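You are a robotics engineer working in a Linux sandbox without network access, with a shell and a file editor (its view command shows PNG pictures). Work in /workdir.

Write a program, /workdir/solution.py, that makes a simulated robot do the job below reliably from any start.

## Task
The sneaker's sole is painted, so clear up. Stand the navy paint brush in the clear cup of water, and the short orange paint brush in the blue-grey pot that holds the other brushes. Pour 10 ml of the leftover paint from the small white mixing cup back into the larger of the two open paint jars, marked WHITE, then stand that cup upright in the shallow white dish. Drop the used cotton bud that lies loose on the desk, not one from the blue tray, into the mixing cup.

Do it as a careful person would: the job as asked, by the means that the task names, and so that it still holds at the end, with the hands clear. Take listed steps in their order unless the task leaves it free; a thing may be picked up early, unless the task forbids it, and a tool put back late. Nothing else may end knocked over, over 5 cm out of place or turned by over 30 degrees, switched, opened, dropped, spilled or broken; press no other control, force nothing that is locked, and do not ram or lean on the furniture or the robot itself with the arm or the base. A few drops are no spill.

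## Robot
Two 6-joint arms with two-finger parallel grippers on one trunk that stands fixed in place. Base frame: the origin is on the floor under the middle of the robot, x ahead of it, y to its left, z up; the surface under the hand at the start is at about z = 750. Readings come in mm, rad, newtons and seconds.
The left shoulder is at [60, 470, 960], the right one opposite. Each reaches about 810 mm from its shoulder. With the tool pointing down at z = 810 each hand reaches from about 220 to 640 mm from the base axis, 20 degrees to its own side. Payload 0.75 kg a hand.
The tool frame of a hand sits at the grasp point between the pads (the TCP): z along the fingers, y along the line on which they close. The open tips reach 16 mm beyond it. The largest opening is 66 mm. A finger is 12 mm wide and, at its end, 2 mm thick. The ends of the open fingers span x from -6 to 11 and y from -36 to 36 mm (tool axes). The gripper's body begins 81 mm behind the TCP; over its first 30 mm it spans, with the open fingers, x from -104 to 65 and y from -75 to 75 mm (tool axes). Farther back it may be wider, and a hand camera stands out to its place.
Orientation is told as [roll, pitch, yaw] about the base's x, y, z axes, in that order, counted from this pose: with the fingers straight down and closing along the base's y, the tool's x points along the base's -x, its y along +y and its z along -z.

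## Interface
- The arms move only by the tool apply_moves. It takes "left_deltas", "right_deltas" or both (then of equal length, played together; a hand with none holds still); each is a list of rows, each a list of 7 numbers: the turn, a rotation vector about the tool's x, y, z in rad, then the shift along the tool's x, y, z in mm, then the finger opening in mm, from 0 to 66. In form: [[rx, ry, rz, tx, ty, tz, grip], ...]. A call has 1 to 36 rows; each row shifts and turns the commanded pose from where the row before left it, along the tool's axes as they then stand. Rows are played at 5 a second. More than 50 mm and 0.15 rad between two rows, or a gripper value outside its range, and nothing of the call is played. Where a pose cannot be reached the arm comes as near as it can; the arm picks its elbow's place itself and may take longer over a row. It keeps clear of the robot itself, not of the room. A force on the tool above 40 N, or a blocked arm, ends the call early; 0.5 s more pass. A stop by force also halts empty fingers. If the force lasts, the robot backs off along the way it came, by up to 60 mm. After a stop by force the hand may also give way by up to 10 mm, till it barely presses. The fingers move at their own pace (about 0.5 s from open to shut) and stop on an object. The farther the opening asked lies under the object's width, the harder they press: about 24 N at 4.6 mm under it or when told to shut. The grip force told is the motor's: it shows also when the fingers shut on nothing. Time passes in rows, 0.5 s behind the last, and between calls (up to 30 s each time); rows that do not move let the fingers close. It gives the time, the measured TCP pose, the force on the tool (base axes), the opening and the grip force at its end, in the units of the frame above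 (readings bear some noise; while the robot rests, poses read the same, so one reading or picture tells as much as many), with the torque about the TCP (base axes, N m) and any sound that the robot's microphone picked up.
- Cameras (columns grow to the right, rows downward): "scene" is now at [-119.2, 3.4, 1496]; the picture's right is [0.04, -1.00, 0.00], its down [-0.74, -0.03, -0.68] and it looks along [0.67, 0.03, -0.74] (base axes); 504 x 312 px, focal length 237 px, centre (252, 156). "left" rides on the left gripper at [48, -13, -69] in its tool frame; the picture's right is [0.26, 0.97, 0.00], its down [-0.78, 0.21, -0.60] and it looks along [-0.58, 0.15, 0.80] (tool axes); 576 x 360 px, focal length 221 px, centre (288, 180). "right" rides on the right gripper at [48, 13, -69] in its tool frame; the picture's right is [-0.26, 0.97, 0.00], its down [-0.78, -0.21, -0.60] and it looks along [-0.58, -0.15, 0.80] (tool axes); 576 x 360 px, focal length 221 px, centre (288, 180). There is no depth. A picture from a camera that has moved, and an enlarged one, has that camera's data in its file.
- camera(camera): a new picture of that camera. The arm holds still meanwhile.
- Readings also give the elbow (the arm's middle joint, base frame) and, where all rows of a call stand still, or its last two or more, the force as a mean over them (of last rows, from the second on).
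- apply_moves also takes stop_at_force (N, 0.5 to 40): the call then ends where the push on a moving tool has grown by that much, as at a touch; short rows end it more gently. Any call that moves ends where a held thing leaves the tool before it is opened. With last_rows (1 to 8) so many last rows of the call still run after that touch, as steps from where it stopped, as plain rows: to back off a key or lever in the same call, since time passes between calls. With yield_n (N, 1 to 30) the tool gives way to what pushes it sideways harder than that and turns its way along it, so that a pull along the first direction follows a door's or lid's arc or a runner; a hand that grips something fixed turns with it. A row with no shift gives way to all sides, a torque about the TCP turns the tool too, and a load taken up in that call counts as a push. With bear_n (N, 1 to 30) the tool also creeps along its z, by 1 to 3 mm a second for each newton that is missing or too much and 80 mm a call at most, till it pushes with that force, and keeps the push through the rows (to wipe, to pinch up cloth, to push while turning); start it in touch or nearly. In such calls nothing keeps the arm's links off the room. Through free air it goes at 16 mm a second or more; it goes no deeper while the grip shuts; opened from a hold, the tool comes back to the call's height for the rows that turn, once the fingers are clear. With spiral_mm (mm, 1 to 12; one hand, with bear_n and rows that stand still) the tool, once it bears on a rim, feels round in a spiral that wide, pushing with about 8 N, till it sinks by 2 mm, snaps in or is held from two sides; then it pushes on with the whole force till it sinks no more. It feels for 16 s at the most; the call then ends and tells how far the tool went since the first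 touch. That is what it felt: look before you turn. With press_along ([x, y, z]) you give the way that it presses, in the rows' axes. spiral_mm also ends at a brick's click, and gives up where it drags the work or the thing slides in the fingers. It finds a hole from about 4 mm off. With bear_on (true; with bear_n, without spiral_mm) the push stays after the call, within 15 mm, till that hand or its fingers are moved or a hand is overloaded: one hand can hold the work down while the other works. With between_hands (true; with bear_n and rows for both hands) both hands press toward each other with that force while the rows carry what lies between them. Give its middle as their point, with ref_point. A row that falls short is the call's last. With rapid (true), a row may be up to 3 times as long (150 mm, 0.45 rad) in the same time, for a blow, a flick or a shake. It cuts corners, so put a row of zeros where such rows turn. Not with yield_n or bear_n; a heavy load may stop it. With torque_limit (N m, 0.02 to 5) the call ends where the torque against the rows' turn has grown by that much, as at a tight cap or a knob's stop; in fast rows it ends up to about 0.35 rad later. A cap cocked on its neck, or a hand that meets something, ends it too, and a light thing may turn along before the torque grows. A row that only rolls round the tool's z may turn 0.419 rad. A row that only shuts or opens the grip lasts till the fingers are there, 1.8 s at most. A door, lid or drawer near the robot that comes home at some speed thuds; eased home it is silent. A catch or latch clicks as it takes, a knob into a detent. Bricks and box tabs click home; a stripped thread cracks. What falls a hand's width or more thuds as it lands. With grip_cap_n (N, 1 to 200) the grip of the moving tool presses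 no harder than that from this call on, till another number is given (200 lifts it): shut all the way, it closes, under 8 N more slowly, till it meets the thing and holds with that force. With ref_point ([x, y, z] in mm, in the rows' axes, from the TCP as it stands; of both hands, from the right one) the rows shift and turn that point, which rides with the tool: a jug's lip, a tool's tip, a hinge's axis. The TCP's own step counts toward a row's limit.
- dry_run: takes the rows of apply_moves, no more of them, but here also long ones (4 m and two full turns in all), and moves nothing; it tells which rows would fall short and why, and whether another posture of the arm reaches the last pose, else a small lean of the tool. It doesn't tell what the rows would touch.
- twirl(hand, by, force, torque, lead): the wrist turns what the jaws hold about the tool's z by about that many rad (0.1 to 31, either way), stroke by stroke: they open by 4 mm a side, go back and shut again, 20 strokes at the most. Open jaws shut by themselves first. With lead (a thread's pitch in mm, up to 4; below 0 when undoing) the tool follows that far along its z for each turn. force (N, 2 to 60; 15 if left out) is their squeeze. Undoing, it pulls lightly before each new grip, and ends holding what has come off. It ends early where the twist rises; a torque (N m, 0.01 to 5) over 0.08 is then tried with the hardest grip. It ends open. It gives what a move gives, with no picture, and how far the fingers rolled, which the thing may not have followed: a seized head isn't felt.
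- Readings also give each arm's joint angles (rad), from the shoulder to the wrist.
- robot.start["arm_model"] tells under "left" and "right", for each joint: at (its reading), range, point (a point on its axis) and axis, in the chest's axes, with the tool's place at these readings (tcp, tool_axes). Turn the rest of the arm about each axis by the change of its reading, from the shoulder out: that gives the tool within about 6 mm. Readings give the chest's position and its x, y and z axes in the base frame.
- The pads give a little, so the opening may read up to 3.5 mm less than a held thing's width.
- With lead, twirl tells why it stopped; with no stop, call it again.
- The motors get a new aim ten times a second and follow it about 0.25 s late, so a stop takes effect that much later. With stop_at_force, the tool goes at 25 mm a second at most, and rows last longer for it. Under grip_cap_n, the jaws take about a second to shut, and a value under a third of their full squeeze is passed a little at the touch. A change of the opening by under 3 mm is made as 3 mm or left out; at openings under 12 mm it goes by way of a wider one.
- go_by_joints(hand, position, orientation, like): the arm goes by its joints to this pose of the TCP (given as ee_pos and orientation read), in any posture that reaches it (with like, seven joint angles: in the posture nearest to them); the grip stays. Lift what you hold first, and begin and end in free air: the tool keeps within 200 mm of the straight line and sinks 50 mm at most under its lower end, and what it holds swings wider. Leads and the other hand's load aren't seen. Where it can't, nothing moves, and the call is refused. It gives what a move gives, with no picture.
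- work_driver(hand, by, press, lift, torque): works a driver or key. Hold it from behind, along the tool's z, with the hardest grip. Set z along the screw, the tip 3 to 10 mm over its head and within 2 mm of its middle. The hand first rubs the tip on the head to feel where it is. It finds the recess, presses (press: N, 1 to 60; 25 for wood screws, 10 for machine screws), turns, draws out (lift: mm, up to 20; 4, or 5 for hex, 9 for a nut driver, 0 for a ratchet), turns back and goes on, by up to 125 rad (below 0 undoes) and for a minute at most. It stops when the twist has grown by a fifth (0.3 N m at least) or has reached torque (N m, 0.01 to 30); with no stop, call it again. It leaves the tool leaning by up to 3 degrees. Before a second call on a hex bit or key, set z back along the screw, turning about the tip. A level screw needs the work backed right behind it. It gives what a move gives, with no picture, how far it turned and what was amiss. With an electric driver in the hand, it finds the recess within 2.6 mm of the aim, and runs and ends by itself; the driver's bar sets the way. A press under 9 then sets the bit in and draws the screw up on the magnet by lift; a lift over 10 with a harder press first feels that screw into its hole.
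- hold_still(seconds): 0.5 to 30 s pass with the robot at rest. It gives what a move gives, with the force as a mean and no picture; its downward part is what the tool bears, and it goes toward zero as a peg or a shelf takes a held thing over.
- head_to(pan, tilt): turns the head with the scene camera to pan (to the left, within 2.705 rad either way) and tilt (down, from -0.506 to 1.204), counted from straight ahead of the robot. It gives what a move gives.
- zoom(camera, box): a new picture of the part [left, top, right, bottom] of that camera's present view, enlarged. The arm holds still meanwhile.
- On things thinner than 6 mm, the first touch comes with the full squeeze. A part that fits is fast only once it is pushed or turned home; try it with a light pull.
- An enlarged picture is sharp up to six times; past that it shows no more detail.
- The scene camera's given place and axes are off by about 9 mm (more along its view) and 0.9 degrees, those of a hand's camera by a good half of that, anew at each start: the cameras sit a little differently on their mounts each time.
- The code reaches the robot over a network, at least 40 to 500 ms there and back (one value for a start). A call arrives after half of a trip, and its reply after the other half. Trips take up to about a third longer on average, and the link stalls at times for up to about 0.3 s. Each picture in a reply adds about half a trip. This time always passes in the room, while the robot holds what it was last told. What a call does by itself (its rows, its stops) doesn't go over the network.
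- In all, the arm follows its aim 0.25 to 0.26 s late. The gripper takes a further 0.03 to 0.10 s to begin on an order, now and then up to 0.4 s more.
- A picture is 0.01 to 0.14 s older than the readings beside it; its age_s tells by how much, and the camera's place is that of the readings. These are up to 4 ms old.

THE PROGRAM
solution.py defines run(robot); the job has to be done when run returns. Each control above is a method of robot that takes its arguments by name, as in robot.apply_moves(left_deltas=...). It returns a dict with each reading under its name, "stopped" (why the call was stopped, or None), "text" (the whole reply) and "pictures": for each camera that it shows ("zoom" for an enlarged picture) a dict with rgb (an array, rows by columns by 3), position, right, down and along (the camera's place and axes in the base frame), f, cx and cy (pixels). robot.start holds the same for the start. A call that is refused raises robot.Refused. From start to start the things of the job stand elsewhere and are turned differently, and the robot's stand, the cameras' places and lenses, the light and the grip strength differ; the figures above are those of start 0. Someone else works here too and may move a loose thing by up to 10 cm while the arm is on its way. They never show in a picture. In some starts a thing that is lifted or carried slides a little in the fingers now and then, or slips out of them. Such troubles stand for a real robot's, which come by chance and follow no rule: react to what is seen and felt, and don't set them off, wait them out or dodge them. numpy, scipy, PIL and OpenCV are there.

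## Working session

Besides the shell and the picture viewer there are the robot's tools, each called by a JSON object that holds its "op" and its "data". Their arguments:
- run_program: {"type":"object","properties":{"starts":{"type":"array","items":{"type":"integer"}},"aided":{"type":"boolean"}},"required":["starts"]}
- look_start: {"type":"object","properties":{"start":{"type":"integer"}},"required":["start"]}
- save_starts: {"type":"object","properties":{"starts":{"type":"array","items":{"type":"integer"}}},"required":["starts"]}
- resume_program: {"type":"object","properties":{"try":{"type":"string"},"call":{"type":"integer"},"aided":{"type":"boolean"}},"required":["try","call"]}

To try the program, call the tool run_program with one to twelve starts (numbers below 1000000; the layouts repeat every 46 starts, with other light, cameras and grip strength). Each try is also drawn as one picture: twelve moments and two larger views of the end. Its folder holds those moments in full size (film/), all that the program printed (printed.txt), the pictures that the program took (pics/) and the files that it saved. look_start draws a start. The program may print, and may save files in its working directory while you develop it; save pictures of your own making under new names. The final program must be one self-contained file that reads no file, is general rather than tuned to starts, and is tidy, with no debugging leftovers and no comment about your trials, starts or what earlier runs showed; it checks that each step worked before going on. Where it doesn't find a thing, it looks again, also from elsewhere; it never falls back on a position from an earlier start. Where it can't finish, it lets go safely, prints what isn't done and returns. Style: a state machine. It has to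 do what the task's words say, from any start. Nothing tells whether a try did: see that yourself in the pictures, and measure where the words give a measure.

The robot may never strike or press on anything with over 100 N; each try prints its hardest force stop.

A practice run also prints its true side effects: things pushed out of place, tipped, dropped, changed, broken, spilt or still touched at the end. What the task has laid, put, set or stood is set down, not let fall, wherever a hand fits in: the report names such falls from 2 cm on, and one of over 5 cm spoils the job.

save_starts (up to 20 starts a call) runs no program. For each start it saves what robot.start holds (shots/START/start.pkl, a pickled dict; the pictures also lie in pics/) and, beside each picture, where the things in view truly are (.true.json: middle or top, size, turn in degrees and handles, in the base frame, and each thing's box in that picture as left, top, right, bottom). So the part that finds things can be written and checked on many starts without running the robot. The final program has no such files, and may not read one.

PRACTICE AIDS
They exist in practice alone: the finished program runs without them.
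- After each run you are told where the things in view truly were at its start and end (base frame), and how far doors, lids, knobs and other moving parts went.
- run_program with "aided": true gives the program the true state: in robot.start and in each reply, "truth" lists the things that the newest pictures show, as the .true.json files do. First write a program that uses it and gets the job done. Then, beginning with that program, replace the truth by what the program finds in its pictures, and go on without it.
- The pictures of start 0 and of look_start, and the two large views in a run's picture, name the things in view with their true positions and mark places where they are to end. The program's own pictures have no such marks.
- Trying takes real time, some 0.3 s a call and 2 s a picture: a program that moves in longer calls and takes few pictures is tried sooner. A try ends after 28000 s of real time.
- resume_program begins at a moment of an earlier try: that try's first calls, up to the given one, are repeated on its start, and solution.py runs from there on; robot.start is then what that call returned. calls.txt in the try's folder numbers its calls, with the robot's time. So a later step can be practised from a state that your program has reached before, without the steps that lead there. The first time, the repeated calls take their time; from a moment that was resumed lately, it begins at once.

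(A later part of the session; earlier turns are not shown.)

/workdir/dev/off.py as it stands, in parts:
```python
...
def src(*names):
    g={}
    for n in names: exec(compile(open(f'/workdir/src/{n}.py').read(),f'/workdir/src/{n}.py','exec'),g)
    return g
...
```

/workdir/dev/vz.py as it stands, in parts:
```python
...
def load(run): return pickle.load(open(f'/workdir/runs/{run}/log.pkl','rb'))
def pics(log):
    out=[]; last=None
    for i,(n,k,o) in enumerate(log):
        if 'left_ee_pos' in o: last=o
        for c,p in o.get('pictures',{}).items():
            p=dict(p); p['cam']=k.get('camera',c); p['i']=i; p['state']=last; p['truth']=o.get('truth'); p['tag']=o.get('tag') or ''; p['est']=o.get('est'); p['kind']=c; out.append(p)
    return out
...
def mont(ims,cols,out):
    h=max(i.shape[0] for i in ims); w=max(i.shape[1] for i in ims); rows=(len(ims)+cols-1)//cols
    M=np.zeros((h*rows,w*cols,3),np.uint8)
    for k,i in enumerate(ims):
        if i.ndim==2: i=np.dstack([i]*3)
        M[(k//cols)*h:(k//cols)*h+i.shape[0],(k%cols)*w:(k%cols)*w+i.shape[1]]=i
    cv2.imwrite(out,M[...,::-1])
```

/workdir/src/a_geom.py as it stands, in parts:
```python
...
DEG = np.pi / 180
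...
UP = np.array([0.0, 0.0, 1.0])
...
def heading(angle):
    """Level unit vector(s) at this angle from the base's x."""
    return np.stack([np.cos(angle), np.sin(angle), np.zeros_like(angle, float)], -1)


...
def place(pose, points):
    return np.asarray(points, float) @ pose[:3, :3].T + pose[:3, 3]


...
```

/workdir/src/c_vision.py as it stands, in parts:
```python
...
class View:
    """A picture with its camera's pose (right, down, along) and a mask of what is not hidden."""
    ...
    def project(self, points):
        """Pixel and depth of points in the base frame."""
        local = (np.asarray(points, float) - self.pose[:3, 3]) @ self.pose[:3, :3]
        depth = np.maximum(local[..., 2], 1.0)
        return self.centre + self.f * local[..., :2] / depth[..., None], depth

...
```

```bash
cd /workdir && cat src/e_rig.py dev/p1.py dev/rec.py dev/off.py
```

```text
# ---------------------------------------------------------------------------- seeing and moving among the things

PARKED = {hand: frame(tool_axes(0), [300, 470 * side, 1050]) for hand, side in SIDE.items()}
NO_LOAD = np.zeros((0, 4))


def hand_balls(hand, opening):
    """Balls (x, y, z, radius) that cover a gripper in its tool frame; the first four are the fingers' ends."""
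    half, side = opening / 2, SIDE[hand]
    fingers = [(2, way * (half + y), z, r) for y, z, r in ((1, 11, 6), (3, 0, 8), (7, -17, 13), (12, -40, 19),
                                                           (14, -65, 22)) for way in (1, -1)]
    body = [(0, 55, -95, 25), (0, -55, -95, 25), (0, 20, -103, 32), (0, -20, -103, 32), (50, -13 * side, -78, 19),
            (38, -13 * side, -102, 22), (-89, 0, -110, 28), (-52, 0, -110, 25), (0, 0, -135, 42), (0, 0, -170, 38)]
    return np.array(fingers + body, float)


def rod(start, end, radius):
    """A row of balls."""
    points = np.linspace(start, end, int(np.linalg.norm(np.subtract(end, start)) / 14) + 2)
    return np.column_stack([points, np.full(len(points), radius)])


def clutter_columns(view):
    """Upright cylinders (x, y, radius, foot, top) wherever the picture allows for something that stands."""
    tint = cv2.GaussianBlur(view.log, (0, 0), 1.5) - view.desk_colour(WORK_AREA)
    cloth = tint[..., 2] - tint[..., 1] > 0.35
    solid = ((np.ptp(tint, axis=2) > 0.3) | (tint.max(2) < -0.85)) & ~cloth
    solid = cv2.morphologyEx(solid.astype(np.uint8), cv2.MORPH_CLOSE, np.ones((3, 3)))
    solid = cv2.morphologyEx(solid, cv2.MORPH_OPEN, cv2.getStructuringElement(cv2.MORPH_ELLIPSE, (15, 15)))
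    heights = np.arange(8, 110, 10)
    grids = [Grid([420, 0], DESK + height, (320, 640), 12) for height in heights]
    filled = np.array([view.flatten(solid, grid)[0] > 0 for grid in grids])
    counts = np.maximum(np.cumprod(filled, 0).sum(0), (np.cumprod(filled[2:], 0).sum(0) + 2) * filled[2] * filled[3])
    rows, columns = np.nonzero(counts)
    return np.column_stack([grids[0].point(rows, columns)[:, :2], np.full((len(rows), 2), [8, DESK]),
                            DESK + heights[counts[rows, columns] - 1] + 2])


class Rig:
    """The robot, with what it knows of its own errors and of the desk."""

    def __init__(self, robot):
        self.robot = robot
        self.arms = {hand: Arm(robot, hand) for hand in SIDE}
        self.survey = Survey()
        self.clutter = np.zeros((0, 5))
        self.standing = {}                              # vessel: balls round what stands in it, from its foot
        self.loads = {hand: NO_LOAD for hand in SIDE}   # balls round what a hand holds, in its tool frame
        self.wide = None

    # -------- where things are

    def tool(self, hand):
        return forward(hand, self.arms[hand].q + self.survey.offsets(hand))

    def joints(self, hand, pose):
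        """The readings at which the tool truly has this pose."""
        return inverse(hand, pose) - self.survey.offsets(hand)

    def obstacles(self, ignore=()):
        """Upright cylinders round everything on the desk."""
        parts = [self.clutter]
        for thing in self.survey.marks:
            if thing in ignore:
                continue
            spot = self.survey.spot(thing)
            if isinstance(thing, Round):
                parts.append([[*spot[:2], thing.girth, DESK, DESK + thing.height]])
                balls = self.standing.get(thing, NO_LOAD) + np.r_[spot, 0]
            else:
                ends = place(lying_at(self.survey.state(thing)), np.outer([-0.5, 0.5], [thing.length, 0, 0]))
                balls = rod(*(ends + 2 * UP), 5)
            parts.append(np.column_stack([balls[:, [0, 1, 3]], balls[:, 2] - balls[:, 3], balls[:, 2] + balls[:, 3]]))
        return np.vstack(parts)

    def balls(self, hand, q, opening):
        """Balls round the hand and the forearm at these readings."""
        tool, _, points = chain(hand, q + self.survey.offsets(hand))
        own = hand_balls(hand, opening)
        forearm = np.column_stack([np.linspace(points[3], points[2], 5), np.full(5, 42)])
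        return tool, np.vstack([np.column_stack([place(tool, own[:, :3]), own[:, 3]]), forearm])

    def clearance(self, hand, q, obstacles, opening=None, load=NO_LOAD):
        """Least distance of the arm and its load from the obstacles and, but for the fingers, from the desk."""
        tool, balls = self.balls(hand, q, self.arms[hand].grip if opening is None else opening)
        above_desk = (balls[10:, 2] - balls[10:, 3]).min() - DESK
        balls = np.vstack([balls, np.column_stack([place(tool, load[:, :3]), load[:, 3]])])
        return min(above_desk, distance_to(balls, obstacles))

    # -------- moving

    def straight(self, hand, start, end):
        distance, angle = gap(start, end)
        shares = np.linspace(0, 1, int(max(distance / 15, angle / 0.08)) + 2)
        return [self.joints(hand, pose) for pose in between(start, end, shares)]

    def swing(self, hand, start, end, level):
        """Joint paths between two poses; a `level` one only turns the tool about the vertical."""
        first, last = self.joints(hand, start), self.joints(hand, end)
        shares = np.linspace(0, 1, int(np.abs(last - first).max() / 0.07) + 2)
        if not level:
            return [[first + share * (last - first) for share in shares]]
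        turn = rotvec(end[:3, :3] @ start[:3, :3].T)[2]
        paths = []
        for yaw in (turn, turn - 2 * np.pi * np.sign(turn)):
            shares = np.linspace(0, 1, int(max(abs(yaw) / 0.08, gap(start, end)[0] / 15)) + 2)
            unturned = between(start, frame(rot_z(-yaw) @ end[:3, :3], end[:3, 3]), shares)
            paths.append([self.joints(hand, frame(rot_z(share * yaw) @ pose[:3, :3], pose[:3, 3]))
                          for share, pose in zip(shares, unturned)])
        return paths

    def raised(self, hand, pose, height):
        """The pose lifted to that height, and drawn toward the shoulder as far as the reach demands."""
        inward = unit((shoulder(hand) - pose[:3, 3]) * [1, 1, 0])
        for back in range(0, 240, 15):
            lifted = shifted(pose, UP * max(height - pose[2, 3], 0) + inward * back)
            if self.joints(hand, lifted)[2] > JOINT_LOW[2]:
                return lifted
        return pose

    def route(self, hand, goal, level=False):
        """The lowest joint path to the goal that keeps well clear of everything."""
        start, obstacles, load = self.tool(hand), self.obstacles(), self.loads[hand]

        def room(q):
            tool = forward(hand, q + self.survey.offsets(hand))
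            lowest = min([place(tool, TIP * [0, 0, 1])[2], *(place(tool, load[:, :3])[:, 2] - load[:, 3])])
            return min(self.clearance(hand, q, obstacles, load=load), lowest - DESK)

        ends = [(pose, room(self.joints(hand, pose))) for pose in (start, goal)]
        least = min(0.0, *(joint_room(self.joints(hand, pose)) for pose, _ in ends)) - 0.05
        best = (-np.inf, None)
        for height in (0, 850, 890, 930, 970, 1010, 1060, 1120):
            up, over = (self.raised(hand, pose, height) if height else pose for pose in (start, goal))
            for middle in self.swing(hand, up, over, level):
                path = self.straight(hand, start, up)[:-1] + middle + self.straight(hand, over, goal)[1:]
                if min(map(joint_room, path)) < least or np.abs(np.diff(path, axis=0)).max() > 0.45:
                    continue
                spare = np.inf
                for q in path:   # near a tight end the path may be as tight as that end
                    spot = forward(hand, q + self.survey.offsets(hand))[:3, 3]
                    wanted = min(30, *(there - 3 + 0.15 * np.linalg.norm(spot - pose[:3, 3]) for pose, there in ends))
                    spare = min(spare, room(q) - wanted)
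                if spare >= 0:
                    return path
                best = max(best, (spare, path), key=lambda option: option[0])
        if best[0] < -12:
            raise Trouble(f"no clear way for the {hand} arm")
        return best[1]

    def travel(self, hand, goal, level=False, within=None):
        arm = self.arms[hand]
        path = self.route(hand, goal, level)
        arm.follow(paced(hand, path, 16 if level else 32))
        if within:
            arm.settle(path[-1], within)

    def slide(self, hand, goal, step=12, within=None):
        """Moves in a straight line."""
        arm, path = self.arms[hand], self.straight(hand, self.tool(hand), goal)
        arm.follow(paced(hand, path, step))
        if within:
            arm.settle(path[-1], within)

    def park(self, hand):
        if gap(self.arms[hand].pose, PARKED[hand])[0] > 30:
            self.travel(hand, forward(hand, inverse(hand, PARKED[hand]) + self.survey.offsets(hand)))
            self.arms[hand].go_afresh(PARKED[hand])

    # -------- looking

    def enlarged(self, camera, view, points, most=6.0):
        """A new picture of the part of `view` that holds these points."""
        pixels, size = view.project(points)[0], np.array(view.rgb.shape[1::-1], float)
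        half = size / 2 * np.clip((np.ptp(pixels, axis=0) / size).max(), 1 / most, 1)
        middle = np.clip((pixels.min(0) + pixels.max(0)) / 2, half, size - half)
        box = np.round(np.r_[middle - half, middle + half], 1).tolist()
        return View(self.robot.zoom(camera=camera, box=box)["pictures"]["zoom"])

    def head_view(self, area):
        """The head's picture of an area, pieced together from enlarged ones."""
        wide = self.wide
        corners = [[*(area.middle + np.multiply(area.half, way)), z] for way in itertools.product((1, -1), repeat=2)
                   for z in (DESK, DESK + 60)]
        pixels, size = wide.project(corners)[0], np.array(wide.rgb.shape[1::-1])
        low, high = np.maximum(pixels.min(0), 0), np.minimum(pixels.max(0), size)
        tile = size / np.clip(round(900 / wide.f), 3, 5)
        counts = np.ceil((high - low) / tile - 0.1).clip(1).astype(int)
        origin = np.clip((low + high - counts * tile) / 2, 0, np.maximum(size - counts * tile, 0)).round()
        tiles = [[self.robot.zoom(camera="scene", box=np.r_[origin + tile * [i, j], origin + tile * [i + 1, j + 1]]
                                  .round(1).tolist())["pictures"]["zoom"] for i in range(counts[0])]
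                 for j in range(counts[1])]
        view = View({**tiles[0][0], "rgb": np.vstack([np.hstack([tile["rgb"] for tile in row]) for row in tiles])})
        shot = self.survey.new_shot("head", view.pose)
        view.pose = self.survey.camera(shot)[0]
        for hand, arm in self.arms.items():
            for *middle, radius in self.balls(hand, arm.q, arm.grip)[1]:
                pixel, depth = view.project(middle)
                cv2.circle(view.clear, pixel.clip(-2e4, 2e4).astype(int).tolist(), int(view.f * radius / depth), 0, -1)
        return shot, view

    def picture(self, hand):
        """The arm's readings at rest and the picture of its camera."""
        self.arms[hand].rest()
        return self.arms[hand].q, View(self.robot.camera(camera=hand)["pictures"][hand])

    def mask_fingers(self, hand, view, opening):
        own = view.posed(self.survey.mount(hand))
        for side in (1, -1):
            own.hide(finger_corners(opening, side), 1.5)

    def look(self, hand, detail=None):
        """Looks with a hand's camera, closer at the points `detail`; gives the views and each thing's trace."""
        q, view = self.picture(hand)
        shot = self.survey.new_shot(hand, q)
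        view.pose = self.survey.camera(shot)[0]
        views = [view] if detail is None else [view, self.enlarged(hand, view, detail, 3.0)]
        for view in views:
            self.mask_fingers(hand, view, self.arms[hand].width)
        return views, self.survey.absorb(shot, views, 7.0)

    def viewpoint(self, hand, spot, yaw, tilt, distance):
        """The pose from which the camera has this spot just above the fingertips."""
        axes = tool_axes(yaw, tilt)
        sight = unit(np.array([-0.28, 0.075 * SIDE[hand], 1.0]))
        return frame(axes, spot - axes @ (camera_mount(hand)[:3, 3] + distance * sight))

    def free_viewpoint(self, hand, spot, turn, tilt, distance, margin=25):
        """The nearest to the wanted viewpoint that the arm can take; `turn` counts from the arm's own direction."""
        outward, obstacles = np.arctan2(*(spot - shoulder(hand))[1::-1]), self.obstacles()
        options = itertools.product(np.arange(-120, 121, 15) * DEG, np.arange(-30, 46, 5) * DEG, range(0, 200, 15))
        for yaw, lean, more in sorted(options, key=lambda o: abs(o[0] - turn) + 2 * abs(o[1] - tilt) + o[2] / 60):
            pose = self.viewpoint(hand, spot, outward + yaw, lean, distance + more)
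            q = self.joints(hand, pose)
            if joint_room(q) > 0.05 and self.clearance(hand, q, obstacles, load=self.loads[hand]) > margin:
                return pose
        raise Trouble(f"the {hand} arm has no view of {spot.round()}")

    def calibrate(self, hand, spot):
        """Finds an arm's errors from pictures of the things round this spot."""
        pictures = []
        for views in (((0, 0, 300), (70, -15, 290), (0, -30, 280), (-70, -10, 290)), ((35, 10, 360), (-35, -20, 360))):
            for turn, tilt, distance in views:
                self.travel(hand, self.free_viewpoint(hand, spot, turn * DEG, tilt * DEG, distance, 45))
                pictures.append(self.picture(hand))
            self.survey.take_tips(hand, [view for _, view in pictures])
            self.survey.solve()
            for _, view in pictures:
                self.mask_fingers(hand, view, OPEN)
            for first in range(len(pictures)):
                trial, matches = copy.deepcopy(self.survey), []
                for count, (q, view) in enumerate(pictures[first:] + pictures[:first]):
                    shot = trial.new_shot(hand, q)
                    view.pose = trial.camera(shot)[0]
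                    trial.align(shot, view, (9, 4, 2.5)[min(count, 2)] * DEG)
                    matches += [seen.quality > CLEAR for thing, seen in trial.absorb(shot, [view]).items()
                                if seen.shown > 0.5 and thing is not BUD]
                if sum(matches) >= max(9, 0.7 * len(matches)):
                    self.survey = trial
                    return
        raise Trouble(f"the {hand} camera's pictures do not fit the head's")


def distance_to(balls, cylinders):
    low, high = (balls[:, :2] - balls[:, 3:]).min(0) - 90, (balls[:, :2] + balls[:, 3:]).max(0) + 90
    near = cylinders[((cylinders[:, :2] > low) & (cylinders[:, :2] < high)).all(1)]
    if not len(near):
        return 50.0
    x, y, z, radius = balls.T[:, :, None]
    beside = np.hypot(x - near[:, 0], y - near[:, 1]) - near[:, 2]
    above = np.maximum(z - near[:, 4], near[:, 3] - z)
    outside = np.hypot(np.maximum(beside, 0), np.maximum(above, 0)) + np.minimum(np.maximum(beside, above), 0)
    return min(50.0, (outside - radius).min())


LOG=open('dbg.txt','w')
def dbg(*a): print(*a,file=LOG,flush=True)
def first_look(rig):
    r=rig.robot
    for h in SIDE: rig.arms[h].go_afresh(PARKED[h])
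    r.head_to(pan=0,tilt=0.95); rig.wide=View(r.camera(camera='scene')['pictures']['scene'])
    r.tag='tile'; shot,v=rig.head_view(WORK_AREA); r.tag=''
    for th in [CUP,JAR,DISH,GLASS,POT,*CAPS,NAVY,ORANGE]:
        F=find(v,th,WORK_AREA)
        if F: rig.survey.mark(th,F[0][1])
    rig.survey.absorb(shot,[v]); rig.clutter=clutter_columns(v)
def run(robot):
    r=Rec(robot); rig=Rig(r); h='left'; arm=rig.arms[h]
    try:
        first_look(rig); S=rig.survey
        r.tag='cal'; rig.calibrate(h,np.mean([S.spot(t,30) for t in(CUP,JAR,DISH)],0)); S=rig.survey
        dbg('off',S.x[S.joints[h]]/DEG)
        def around(th,k=1.25): return place(lying_at(S.state(th)),th.outline()[0]*[k,k,1])
        def levels(things):
          for th in things:
            for turn,tilt,d in((0,-12,150),(30,10,150),(-40,25,150)):
                rig.travel(h,rig.free_viewpoint(h,S.spot(th,35),turn*DEG,tilt*DEG,d,15)); r.tag='lev '+th.name
                V,seen=rig.look(h,np.vstack([around(th),around(th)-UP*45])); dbg(th.name,seen[th].quality,seen[th].shift,S.state(th)); r.log[-1][2]['est']=(V[-1].pose,S.state(th))
            r.tag='head '+th.name; rig.park(h); rig.enlarged('scene',rig.wide,S.spot(th,25)[None])
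        levels((DISH,JAR,CUP))
        tau=28*DEG
        def cupframe(spot,yaw,theta):  # tool pose with the lip at spot
            T=frame(tool_axes(yaw,tau),spot-26.5*heading(yaw)-4*UP); return turned(T,theta*heading(yaw+np.pi/2),spot)
        def grasp(yaw): return frame(tool_axes(yaw,tau),S.spot(CUP,41))
        ob=rig.obstacles([CUP]); yaws=np.arange(0,360,10)*DEG
        def val(T,ob,op): q=rig.joints(h,T); return min(rig.clearance(h,q,ob,op),100*joint_room(q))
        yaw=max(yaws,key=lambda y:min(val(grasp(y),ob,66),val(shifted(grasp(y),UP*45),ob,66)))
        rig.travel(h,shifted(grasp(yaw),UP*45),within=2); r.tag='pre'; V,seen=rig.look(h); dbg('pre',seen[CUP].quality,seen[CUP].shift)
        rig.slide(h,shifted(grasp(yaw),UP*25),within=1.5); rig.slide(h,grasp(yaw),6,within=1.5); dbg('at',rig.tool(h)[:3,3]-grasp(yaw)[:3,3],arm.force)
        r.tag='at'; rig.look(h); cup=lying_at(S.state(CUP))
        arm.set_grip(0,grip_cap_n=10); dbg('grip',arm.width,r.log[-1][2]['text']); r.tag='held'; r.camera(camera=h)
        hold=np.linalg.inv(rig.tool(h))@cup; del S.marks[CUP]
        rig.slide(h,shifted(rig.tool(h),UP*60),8); r.camera(camera=h); dbg('lifted',arm.width)
        rig.loads[h]=np.array([[*place(hold,[0,0,z]),27] for z in(20,30)])
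        def pour(yaw,th): return cupframe(S.spot(JAR,42+np.clip(25*np.tan(np.clip(85*DEG-th,0,1.4))+8,12,56))-4*heading(yaw),yaw,th)
        ob=rig.obstacles(); yaw=max(yaws,key=lambda y:min(val(pour(y,t*DEG),ob,54) for t in(0,30,60,85))); dbg('pour yaw',yaw/DEG,[val(pour(yaw,t*DEG),ob,54) for t in(0,30,60,85)])
        rig.travel(h,pour(yaw,0),level=True)
        def tilt(a,b,step):
            path=[rig.joints(h,pour(yaw,t*DEG)) for t in np.linspace(a,b,12)]; arm.follow(paced(h,path,step)); 
        def snap(t,head=True):
            T=rig.tool(h); r.tag=f'pour {t}'; v=View(r.camera(camera=h)['pictures'][h]); r.log[-1][2]['est']=(T@S.mount(h),T@hold,S.state(JAR))
            if head: rig.enlarged('scene',rig.wide,S.spot(JAR,45)[None])
            dbg(t,'clock',arm.clock,'tilt %.1f'%(np.arccos((T@hold)[2,2])/DEG),'lip err',T[:3,3]-pour(yaw,t*DEG)[:3,3],arm.width,r.log[-3][2]['text'][-120:] if 0 else '')
        prev=0
        for t in(30,45,55,60,64,67,70,73,76):
            tilt(prev,t,10); arm.rest(1.0); snap(t); prev=t
        arm.rest(5); snap(76); tilt(76,45,14); snap(45); tilt(45,0,14); snap(0)
        rig.travel(h,frame(tool_axes(yaw,tau),S.spot(DISH,41+50)),level=True,within=2)
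        rig.slide(h,frame(tool_axes(yaw,tau),S.spot(DISH,41+7)),6,within=1.5); r.tag='set'; r.camera(camera=h); dbg('set',arm.force)
        arm.set_grip(66); rig.slide(h,shifted(rig.tool(h),UP*50),10); rig.loads[h]=NO_LOAD
        S.mark(CUP,S.state(DISH)); del S.marks[DISH]
        levels((JAR,CUP))
    finally:
        r.save(); pickle.dump({k:v for k,v in rig.survey.__dict__.items() if k in('x',)},open('sv.pkl','wb'))
import pickle, time
class Rec:
    def __init__(s,robot):
        s._r=robot; s.start=robot.start; s.Refused=robot.Refused; s.log=[('start',{},robot.start)]; s.tag=''; s.truth={}
        s._t(robot.start)
    def _t(s,o):
        for t in o.get('truth') or []: s.truth[t['name']]=t
    def __getattr__(s,name):
        def f(**k):
            o=getattr(s._r,name)(**k); o['tag']=s.tag; s.log.append((name,k,o)); s._t(o)
            return o
        return f
    def save(s): pickle.dump(s.log,open('log.pkl','wb'))
np.set_printoptions(precision=2,suppress=True,linewidth=200)
# offline helpers
import sys,pickle,glob; sys.path.insert(0,'/workdir/dev')
import vz
from vz import load,pics,mont
import numpy as np, cv2
np.set_printoptions(precision=2,suppress=True,linewidth=200)
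def truth(L,first=True):
    T={}
    for n,k,o in L:
        for t in o.get('truth') or []:
            if not first or t['name'] not in T: T[t['name']]=t
    return T
def mosaic(P):
    T=[p for p in P if p['tag']=='tile'][:6]
    m=dict(T[0]); m['rgb']=np.vstack([np.hstack([p['rgb'] for p in T[j*3:j*3+3]]) for j in range(2)]); return m
def src(*names):
    g={}
    for n in names: exec(compile(open(f'/workdir/src/{n}.py').read(),f'/workdir/src/{n}.py','exec'),g)
    return g
TN={'mixing cup':'mixing cup','white paint jar':'white paint jar','white dish':'white paint dish','cup of water':'rinsing cup','brush pot':'brush pot','yellow jar':'yellow paint jar','red jar':'red paint jar','green jar':'green jar cap','navy brush':'navy paint brush','orange brush':'short orange paint brush','cotton bud':'cotton bud'}
def tstate(T,name):
    if TN[name] not in T:
        o={'yellow jar':[484,346],'red jar':[547,366],'green jar':[610,378]}.get(name)
        return None if o is None else np.r_[np.array(o)+np.array(T['brush pot']['centre'][:2])-[505,-225],0]
    t=T[TN[name]]; return np.r_[t['centre'][:2],np.radians(t['yaw']) if t['size'][0]>2*t['size'][1] else 0]
def hview(G,S,p,h,opening=66):
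    v=G['View'](p); m=v.posed(S.mount(h))
    for sd in(1,-1): m.hide(G['finger_corners'](opening,sd),1.5 if h in S.tips else 6)
    return v
def readq(G,st,h):
    from scipy.spatial.transform import Rotation
    return G['inverse'](h,G['frame'](Rotation.from_euler("xyz", st[h + "_orientation"]).as_matrix() @ G['rot_y'](np.pi),st[h+'_ee_pos']))
def draw(G,S,v,shot=None,k=1):
    im=cv2.resize(v.rgb,None,fx=k,fy=k,interpolation=cv2.INTER_CUBIC); m=cv2.resize(v.clear,None,fx=k,fy=k,interpolation=0)==0
    im[...,2][m]=im[...,2][m]//2+60
    used={tuple(s) for s,t in shot.traces} if shot else set()
    for th,sl in S.marks.items():
        uv,z=v.project(G['place'](G['lying_at'](S.x[sl]),th.outline()[0]))
        for u,d in zip(uv,z):
            if d>5 and abs(u).max()<5000: cv2.circle(im,tuple(np.round((u*k-.5)*16).astype(int)),12,(0,220,0) if tuple(sl) in used else (255,0,0),-1,cv2.LINE_AA,4)
    return im
```

```bash
cd /workdir && cat tmp/l1.py tmp/v7.py dev/vz.py mk py; ls runs runs/007_start0 shots; cat runs/007_start0/dbg.txt; cat shots/0/pics/*scene*.true.json | head -c 6000
```

```text
from off import *
G=src('a_geom','b_arm','c_vision','d_survey','e_rig'); globals().update(G)
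def edge(v,c,r,z,sign,ang,vis=None):
    a=heading(ang); I=v.gray
    P=np.r_[c,z]+r*a; d=(sample(I,v.project(P-.15*a)[0])-sample(I,v.project(P+.15*a)[0]))*sign
    if vis is not None:
        cam=v.pose[:3,3]; Q=P+(cam-P)*((vis[1]-z)/(cam[2]-z)); d=d*(np.linalg.norm(Q[:,:2]-c,axis=1)<vis[0]-1)
    return np.tanh(d/.04).mean()
ang=np.arange(180)*2*DEG
def sets(run):
    P=[p for p in pics(load(run)) if p['est'] and p['tag'][:3]=='lev']
    return [P[i:i+3] for i in range(0,len(P),3)]
if __name__=='__main__':
  ims=[]
  for k,Q in enumerate(sets(sys.argv[1])):
    if k==0: continue
    cup='cup' in Q[0]['tag']; top=750+(45 if cup else 42)+(7.5 if k==4 else 0); ri,ro=(25.5,27) if cup else (17.8,19.6); V=[]; o=[]
    for p in Q:
        v=View(p); v.pose=p['est'][0]; v.gray=cv2.GaussianBlur(v.log.mean(2),(0,0),.7); c=p['est'][1][:2]
        f=lambda x:-edge(v,c+x[:2],ri+x[2],top+x[3],-1,ang)
        x=min((np.array([a,b,r,0]) for a in np.arange(-3,3,.3) for b in np.arange(-3,3,.3) for r in(-.4,0,.4)),key=f)
        x=np.r_[minimize(lambda y:f(np.r_[y,0]),x[:3],method='Nelder-Mead',options=dict(initial_simplex=x[:3]+np.vstack([np.zeros(3),np.eye(3)*.2]))).x,0]
        o.append((x[:3]+[0,0,ri]).round(2)); v.c=c+x[:2]; V.append(v)
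    rs=np.arange(19,27,.05) if cup else np.arange(14,21,.05); ds=np.arange(2,45,.1)
    M=np.array([[[edge(v,v.c,r,top-d,1,ang[::2],(ri,top)) for r in rs[::2]] for d in ds[::2]] for v in V])
    i,j=np.unravel_index(M.sum(0).argmax(),M.shape[1:]); x=minimize(lambda x:-sum(edge(v,v.c,x[0],top-x[1],1,ang,(ri,top)) for v in V),[rs[2*j],ds[2*i]],method='Nelder-Mead').x
    print(Q[0]['tag'],o,'r,depth',x,[np.unravel_index(m.argmax(),m.shape)*np.array([.2,.1])+[2,rs[0]] for m in M])
    ims.append(cv2.resize(np.dstack((M/M.max()).clip(0)*255).astype(np.uint8),None,fx=3,fy=2))
  mont(ims,4,'tmp/a.png')
from off import *
L=load(sys.argv[1]); P=pics(L)
def lab(im,t): im=np.ascontiguousarray(im); cv2.putText(im,t,(4,16),0,.6,(255,0,0),2); return im
H=[lab(cv2.resize(p['rgb'][40:300,170:430],None,fx=1.5,fy=1.5,interpolation=cv2.INTER_CUBIC),p['tag']) for p in P if p['cam']=='left' and p['tag'].split(' ')[0] in('pour','held','at')]
mont(H[:1]+H[2:],5,'tmp/a.png')
mont([lab(p['rgb'][30:290,110:400],p['tag']) for p in P if p['cam']=='scene' and p['tag'][:4]=='pour'],6,'tmp/b.png')
mont([lab(p['rgb'][:,110:470],p['tag']) for p in P if p['kind']=='zoom' and p['tag'][:3]=='lev'],5,'tmp/c.png')
import numpy as np, cv2, pickle
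def load(run): return pickle.load(open(f'/workdir/runs/{run}/log.pkl','rb'))
def pics(log):
    out=[]; last=None
    for i,(n,k,o) in enumerate(log):
        if 'left_ee_pos' in o: last=o
        for c,p in o.get('pictures',{}).items():
            p=dict(p); p['cam']=k.get('camera',c); p['i']=i; p['state']=last; p['truth']=o.get('truth'); p['tag']=o.get('tag') or ''; p['est']=o.get('est'); p['kind']=c; out.append(p)
    return out
def proj(p,P):
    d=np.asarray(P,float)-p['position']; z=d@p['along']
    return np.stack([p['cx']+p['f']*(d@p['right'])/z,p['cy']+p['f']*(d@p['down'])/z],-1),z
def circ(c,r,n=90):
    a=np.linspace(0,2*np.pi,n); return np.array(c,float)+r*np.stack([np.cos(a),np.sin(a),0*a],1)
def draw(img,uv,col,s=1,closed=False):
    cv2.polylines(img,[np.round(((uv)*s-0.5)*16).astype(np.int32)],closed,col,1,cv2.LINE_AA,4)
def overlay(p,truth,s=1.6):
    img=cv2.resize(p['rgb'],None,fx=s,fy=s,interpolation=cv2.INTER_CUBIC)
    for t in truth:
        if 'size' not in t: continue
        c=np.array(t['centre'])
        if t['size'][0]<1.2*t['size'][1]:
            P=circ([c[0],c[1],t['foot_top_z'][1]],t['size'][0]/2)
        else:
            a=np.radians(t['yaw']); e=np.radians(t['tilt']); d=np.array([np.cos(a)*np.cos(e),np.sin(a)*np.cos(e),np.sin(e)])*t['size'][0]/2
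            P=np.array([c-d,c+d])
        uv,z=proj(p,P)
        if z.min()>10: draw(img,uv,(255,0,0),s)
    return img
def mont(ims,cols,out):
    h=max(i.shape[0] for i in ims); w=max(i.shape[1] for i in ims); rows=(len(ims)+cols-1)//cols
    M=np.zeros((h*rows,w*cols,3),np.uint8)
    for k,i in enumerate(ims):
        if i.ndim==2: i=np.dstack([i]*3)
        M[(k//cols)*h:(k//cols)*h+i.shape[0],(k%cols)*w:(k%cols)*w+i.shape[1]]=i
    cv2.imwrite(out,M[...,::-1])
#!/bin/bash
cd /workdir; cat src/a_geom.py src/b_arm.py src/c_vision.py src/d_survey.py src/e_rig.py "$@" > solution.py
#!/bin/bash
cd /workdir; PYTHONPATH=$PYTHONPATH:/workdir/dev exec python "$@"
runs:
003_start0
004_start0
004_start17
005_start0
006_start0
006_start1
006_start2
006_start3
006_start4
006_start5
007_start0

runs/007_start0:
calls.txt
dbg.txt
film
film.png
log.pkl
pics
printed.txt
solution.py
sv.pkl

shots:
0
1
10
11
12
13
14
15
16
17
18
19
2
20
21
22
23
24
25
26
27
28
29
3
4
5
6
7
8
9
off [-1.44 -0.12  0.19  5.38 -1.59  2.24]
white dish 0.98985237 0.0 [316.03 398.54   0.  ]
white dish 0.930202 0.0 [316.24 399.09   0.  ]
white dish 0.87592787 0.0 [315.97 400.91   0.  ]
white paint jar 0.9698853 0.16666666666666669 [441.97 179.25   0.  ]
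white paint jar 0.990579 0.0 [442.09 179.35   0.  ]
white paint jar 0.9773098 0.30465150508896643 [442.49 179.3    0.  ]
mixing cup 0.99127454 0.0 [346.22 187.33   0.  ]
mixing cup 0.95537317 0.2940400023600079 [345.85 187.11   0.  ]
mixing cup 0.82588303 0.0 [346.16 187.16   0.  ]
pre 0.9465896 0.32040181245034444
at [ 0.9  -1.93 -0.23] [-6.1  9.4  5.1]
grip 49.6 clock: 105.0
left_ee_pos: [351.9, 176.8, 796.0]
left_orientation: [0.042, -0.562, 0.381]
left_contact_force: [-5.1, 7.4, 4.1]
left_mean force: [-4.9, 7.68, 4.11]
left_torque: [-0.2, 0.04, -0.05]
left_grip_width: 49.6
left_gripper_force: 8.2
left_joint angles: [1.047, 0.51, 0.0, 1.925, -0.792, 0.843, 2.021]
left_elbow: [158.9, 298.1, 1192.9]
right_ee_pos: [299.8, -469.8, 1046.4]
right_orientation: [0.0, 0.014, 0.002]
right_contact_force: [0.2, 0.6, 0.8]
right_mean force: [0.59, 0.03, -0.06]
right_torque: [0.02, 0.0, 0.01]
right_grip_width: 66.0
right_gripper_force: 0.0
right_joint angles: [0.0, -0.384, 0.0, 2.002, 0.0, 1.538, -0.002]
right_elbow: [3.1, -470.1, 1259.9]
left joints allow a turn about the tool's z of: [5.061, -1.047]
chest position: [0.1, 0.1, 959.9]
chest axes: [[1.0, 0.0, 0.0], [0.0, 1.0, 0.0], [0.0, 0.0, 1.0]]
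head pan, tilt: [0.0, 0.948]
lifted 49.6
pour yaw 220.0 [np.float64(35.0108137747471), np.float64(41.47347683397186), np.float64(31.38998597134062), np.float64(30.43763021390864)]
30 clock 126.6 tilt 30.4 lip err [ 0.18 -0.18 -2.34] 48.8 
45 clock 130.9 tilt 45.5 lip err [ 1.51 -0.53  1.32] 48.8 
55 clock 134.9 tilt 55.7 lip err [-0.87  0.59  1.42] 48.8 
60 clock 138.2 tilt 60.5 lip err [-0.18 -1.33  0.54] 48.8 
64 clock 141.7 tilt 64.4 lip err [-1.02  0.86 -2.28] 48.8 
67 clock 144.8 tilt 67.7 lip err [-1.34 -0.26 -0.27] 48.8 
70 clock 147.9 tilt 70.6 lip err [ 1.74 -1.63  0.79] 48.8 
73 clock 151.1 tilt 73.6 lip err [-0.21  1.21 -0.55] 48.8 
76 clock 154.2 tilt 76.3 lip err [-1.05 -1.12 -0.15] 48.8 
76 clock 160.0 tilt 76.3 lip err [-1.04 -1.41 -0.35] 48.8 
45 clock 163.6 tilt 45.7 lip err [ 0.36  2.5  -1.37] 48.8 
0 clock 168.3 tilt 1.1 lip err [ 0.26  2.4  -1.57] 48.8 
set [12.5  1.  -7.9]
white paint jar 0.92268574 0.0 [442.53 179.23   0.  ]
white paint jar 0.9709041 0.0 [442.51 179.23   0.  ]
white paint jar 0.9391448 0.30094678233594335 [442.21 179.11   0.  ]
mixing cup 0.7051114 0.0 [317.46 399.84   0.  ]
mixing cup 0.60298306 2.2432437706484527 [317.46 399.84   0.  ]
mixing cup 0.5928924 2.3629826444747613 [317.41 399.77   0.  ]
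{"time_s": 0.0, "things": [{"name": "navy paint brush", "centre": [391.0, -273.0, 753.0], "size": [200.0, 8.0, 7.0], "yaw": 79.0, "tilt": 0, "foot_top_z": [749.0, 758.0], "box": [306, 187, 361, 198]}, {"name": "rinsing cup", "centre": [490.0, -2.0, 793.0], "size": [68.0, 66.0, 85.0], "yaw": -123.0, "tilt": 0, "foot_top_z": [750.0, 835.0], "box": [253, 151, 270, 177]}, {"name": "short orange paint brush", "centre": [296.0, 21.0, 753.0], "size": [150.0, 12.0, 7.0], "yaw": 166.0, "tilt": 1, "foot_top_z": [749.0, 758.0], "box": [247, 195, 260, 232]}, {"name": "brush pot", "centre": [505.0, -225.0, 800.0], "size": [76.0, 76.0, 100.0], "yaw": 180.0, "tilt": 0, "foot_top_z": [750.0, 850.0], "box": [306, 146, 330, 176]}, {"name": "mixing cup", "centre": [343.0, 189.0, 773.0], "size": [54.0, 53.0, 45.0], "yaw": 171.0, "tilt": 0, "foot_top_z": [750.0, 795.0], "box": [200, 188, 215, 206]}, {"name": "white paint jar", "centre": [439.0, 181.0, 771.0], "size": [42.0, 42.0, 42.0], "yaw": 26.0, "tilt": 0, "foot_top_z": [750.0, 792.0], "box": [208, 170, 220, 184]}, {"name": "white paint dish", "centre": [314.0, 403.0, 764.0], "size": [72.0, 70.0, 29.0], "yaw": 56.0, "tilt": 0, "foot_top_z": [750.0, 779.0], "box": [136, 193, 157, 212]}, {"name": "cotton bud", "centre": [514.0, 84.0, 752.0], "size": [72.0, 5.0, 5.0], "yaw": -163.0, "tilt": 0, "foot_top_z": [750.0, 755.0]}, {"name": "red paint brush", "centre": [485.0, -232.0, 838.0], "size": [190.0, 13.0, 7.0], "yaw": 179.0, "tilt": 58, "foot_top_z": [755.0, 920.0]}, {"name": "yellow paint brush", "centre": [484.0, -219.0, 837.0], "size": [190.0, 7.0, 7.0], "yaw": -178.0, "tilt": 58, "foot_top_z": [755.0, 920.0]}, {"name": "wax dauber", "centre": [492.0, -142.0, 785.0], "size": [32.0, 32.0, 70.0], "yaw": -180.0, "tilt": 0, "foot_top_z": [750.0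, 820.0], "box": [291, 159, 300, 174]}, {"name": "yellow jar cap", "centre": [484.0, 346.0, 789.0], "size": [44.0, 43.0, 12.0], "yaw": -90.0, "tilt": 0, "foot_top_z": [783.0, 795.0], "box": [168, 159, 180, 169]}, {"name": "yellow paint jar", "centre": [484.0, 346.0, 771.0], "size": [42.0, 42.0, 42.0], "yaw": -90.0, "tilt": 0, "foot_top_z": [750.0, 792.0], "box": [170, 165, 182, 174]}, {"name": "folded cleaning cloth", "centre": [555.0, 210.0, 753.0], "corners": [[494.0, 140.0, 752.0], [623.0, 149.0, 751.0], [617.0, 280.0, 751.0], [487.0, 269.0, 751.0]], "top_z": 767.0, "own_corners": [[617.0, 280.0, 751.0], [610.0, 281.0, 753.0], [611.0, 277.0, 754.0], [615.0, 273.0, 756.0]], "lies_open": 0.27, "box": [195, 146, 228, 170]}, {"name": "black jar cap", "centre": [486.0, 422.0, 789.0], "size": [44.0, 43.0, 12.0], "yaw": -90.0, "tilt": 0, "foot_top_z": [783.0, 795.0], "box": [150, 159, 162, 168]}, {"name": "red jar cap", "centre": [547.0, 366.0, 789.0], "size": [44.0, 43.0, 12.0], "yaw": -90.0, "tilt": 0, "foot_top_z": [783.0, 795.0], "box": [168, 149, 179, 158]}]}
```

View /workdir/start0/pics/000_scene.png

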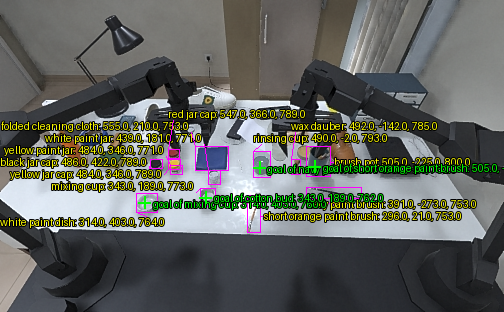

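```bash
cd /workdir && ./py tmp/v7.py 007_start0 && cat runs/007_start0/printed.txt | tail -5; python - <<'E'
import pickle,cv2,numpy as np
m=pickle.load(open('tmp/head0.pkl','rb'))
print(type(m), m.keys() if isinstance(m,dict) else len(m))
E
```

```text
<class 'dict'> dict_keys(['position', 'right', 'down', 'along', 'f', 'cx', 'cy', 'age_s', 'rgb', 'cam', 'i', 'state', 'truth', 'tag', 'kind'])
```

View /workdir/tmp/c.png

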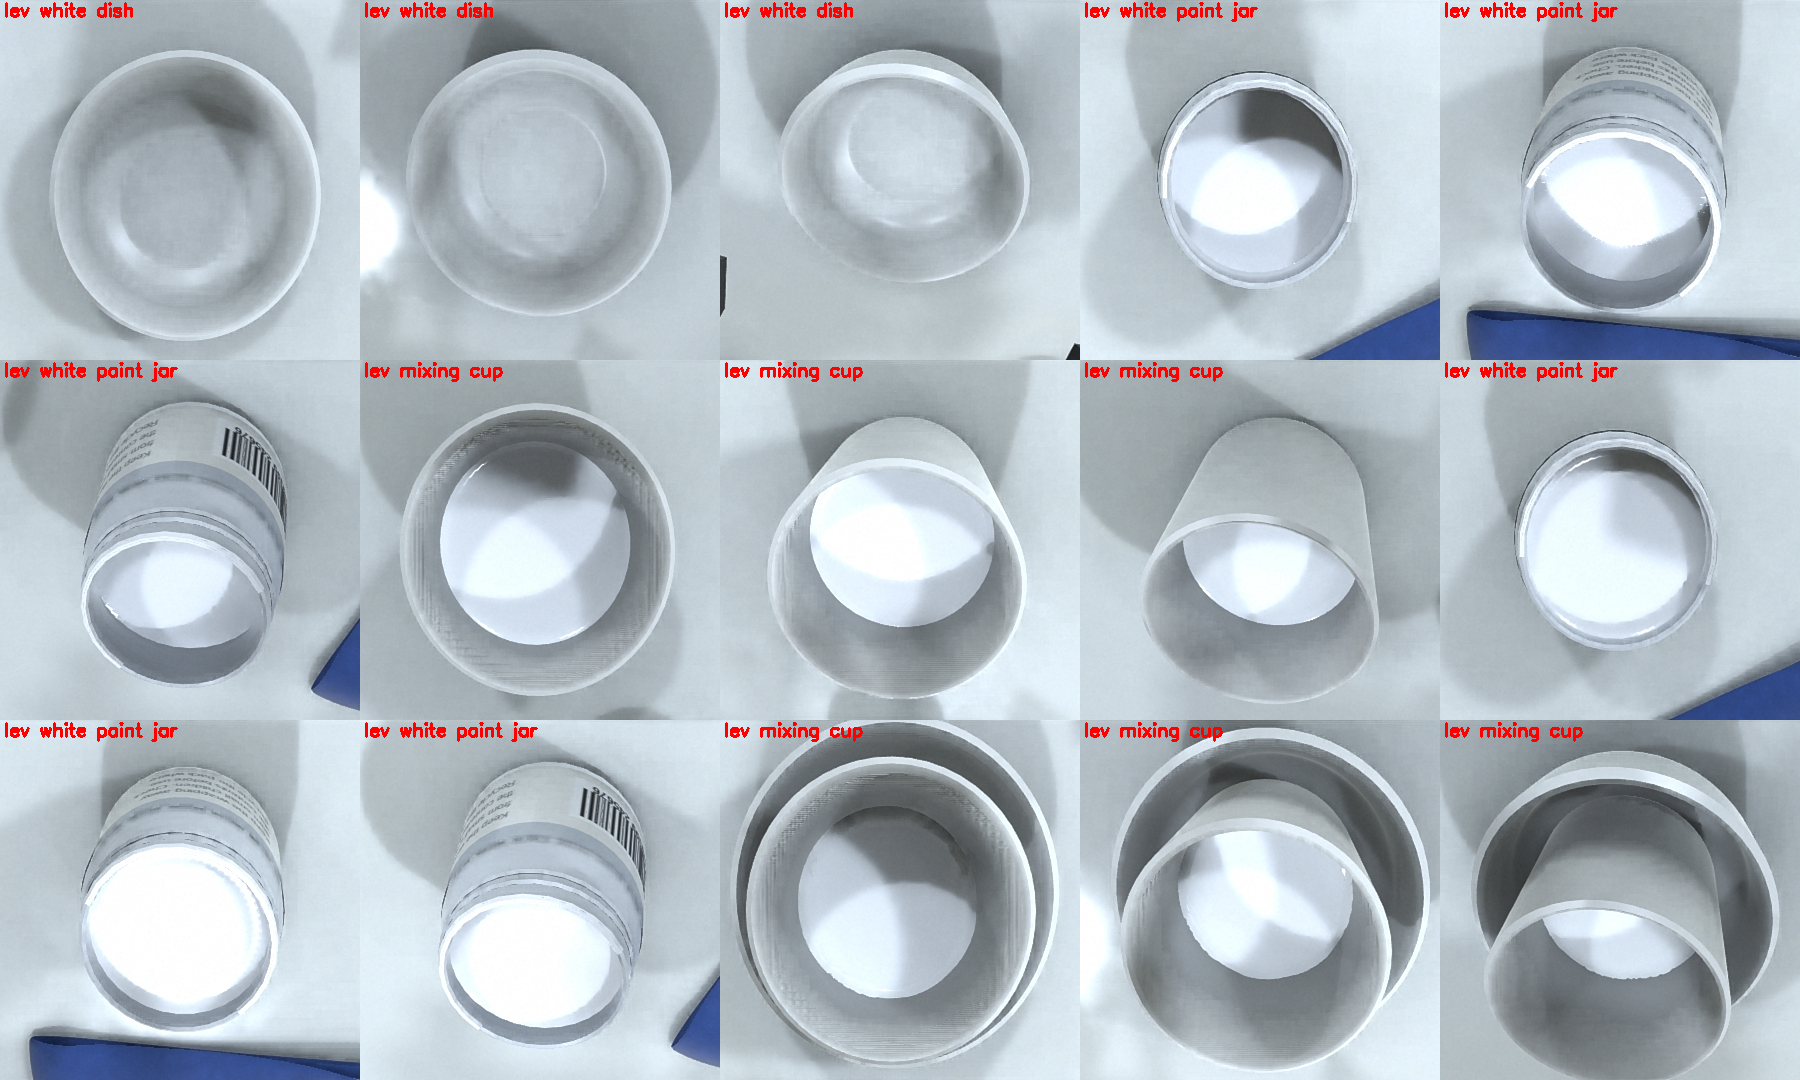

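View /workdir/tmp/a.png

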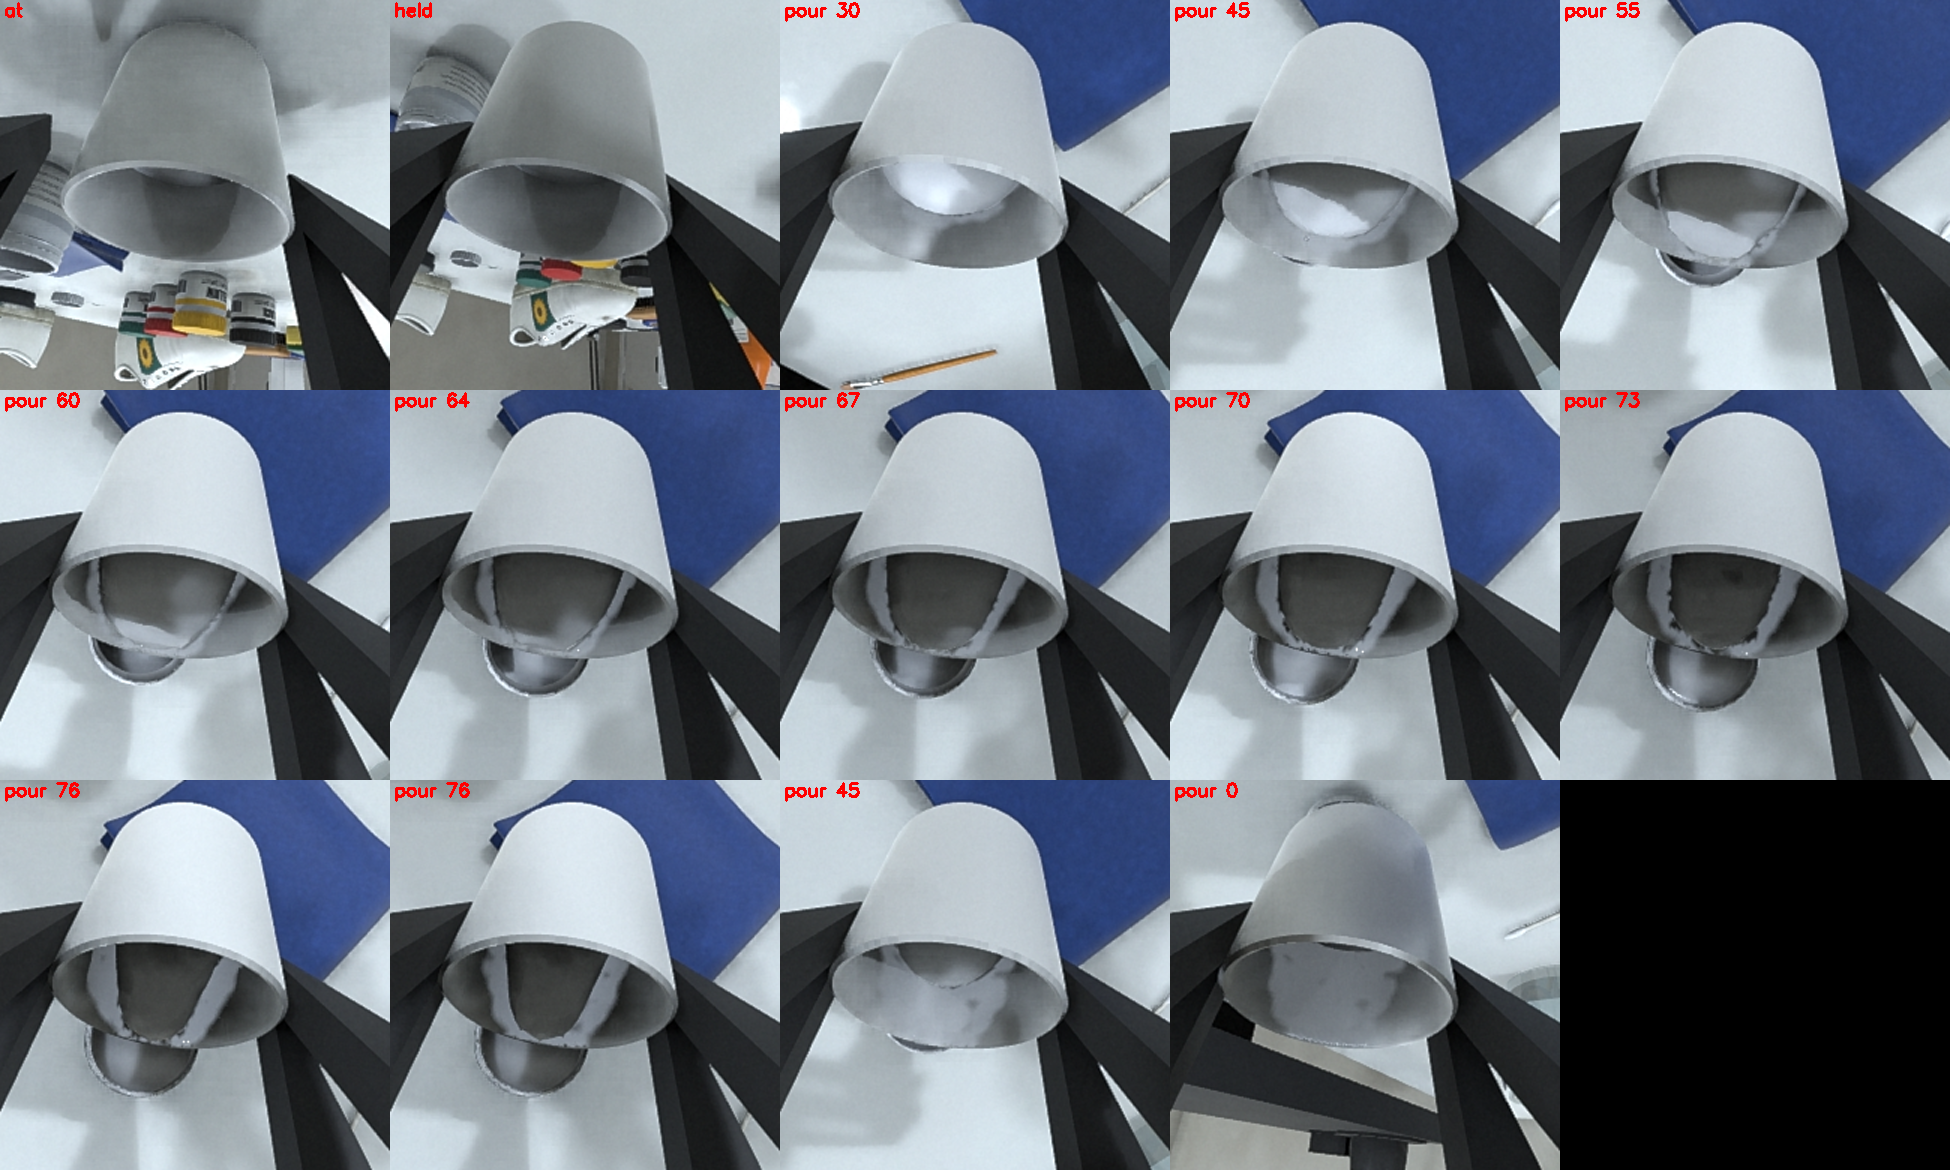

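```bash
cd /workdir && cat > tmp/v8.py <<'E'
from off import *
G=src('a_geom','b_arm','c_vision','d_survey','e_rig'); globals().update(G)
P=[p for p in pics(load('007_start0')) if p['est'] and p['tag'][:4]=='pour']
ims=[]
for p in [P[i] for i in (0,1,2,4,9,10)]:
    cam,cup,jar=p['est']; v=View(p); v.pose=cam; k=3
    im=cv2.resize(p['rgb'],None,fx=k,fy=k,interpolation=cv2.INTER_CUBIC)
    a=heading(np.arange(120)*3*DEG)
    for d in (0,10,20,30):
        pts=place(cup,(25.6-0.16*d)*a+UP*(45.3-d)); uv=v.project(pts)[0]*k
        for u in uv: cv2.circle(im,tuple(np.round((u-.5)*16).astype(int)),14,(255,0,0) if d in(0,20) else (0,160,0),-1,cv2.LINE_AA,4)
    im=np.ascontiguousarray(im[120*k:240*k,190*k:380*k]); cv2.putText(im,p['tag'],(4,16),0,.6,(255,0,0),2); ims.append(im)
mont(ims,3,'tmp/a.png')
E
./py tmp/v8.py
```

```text
(no output)
```

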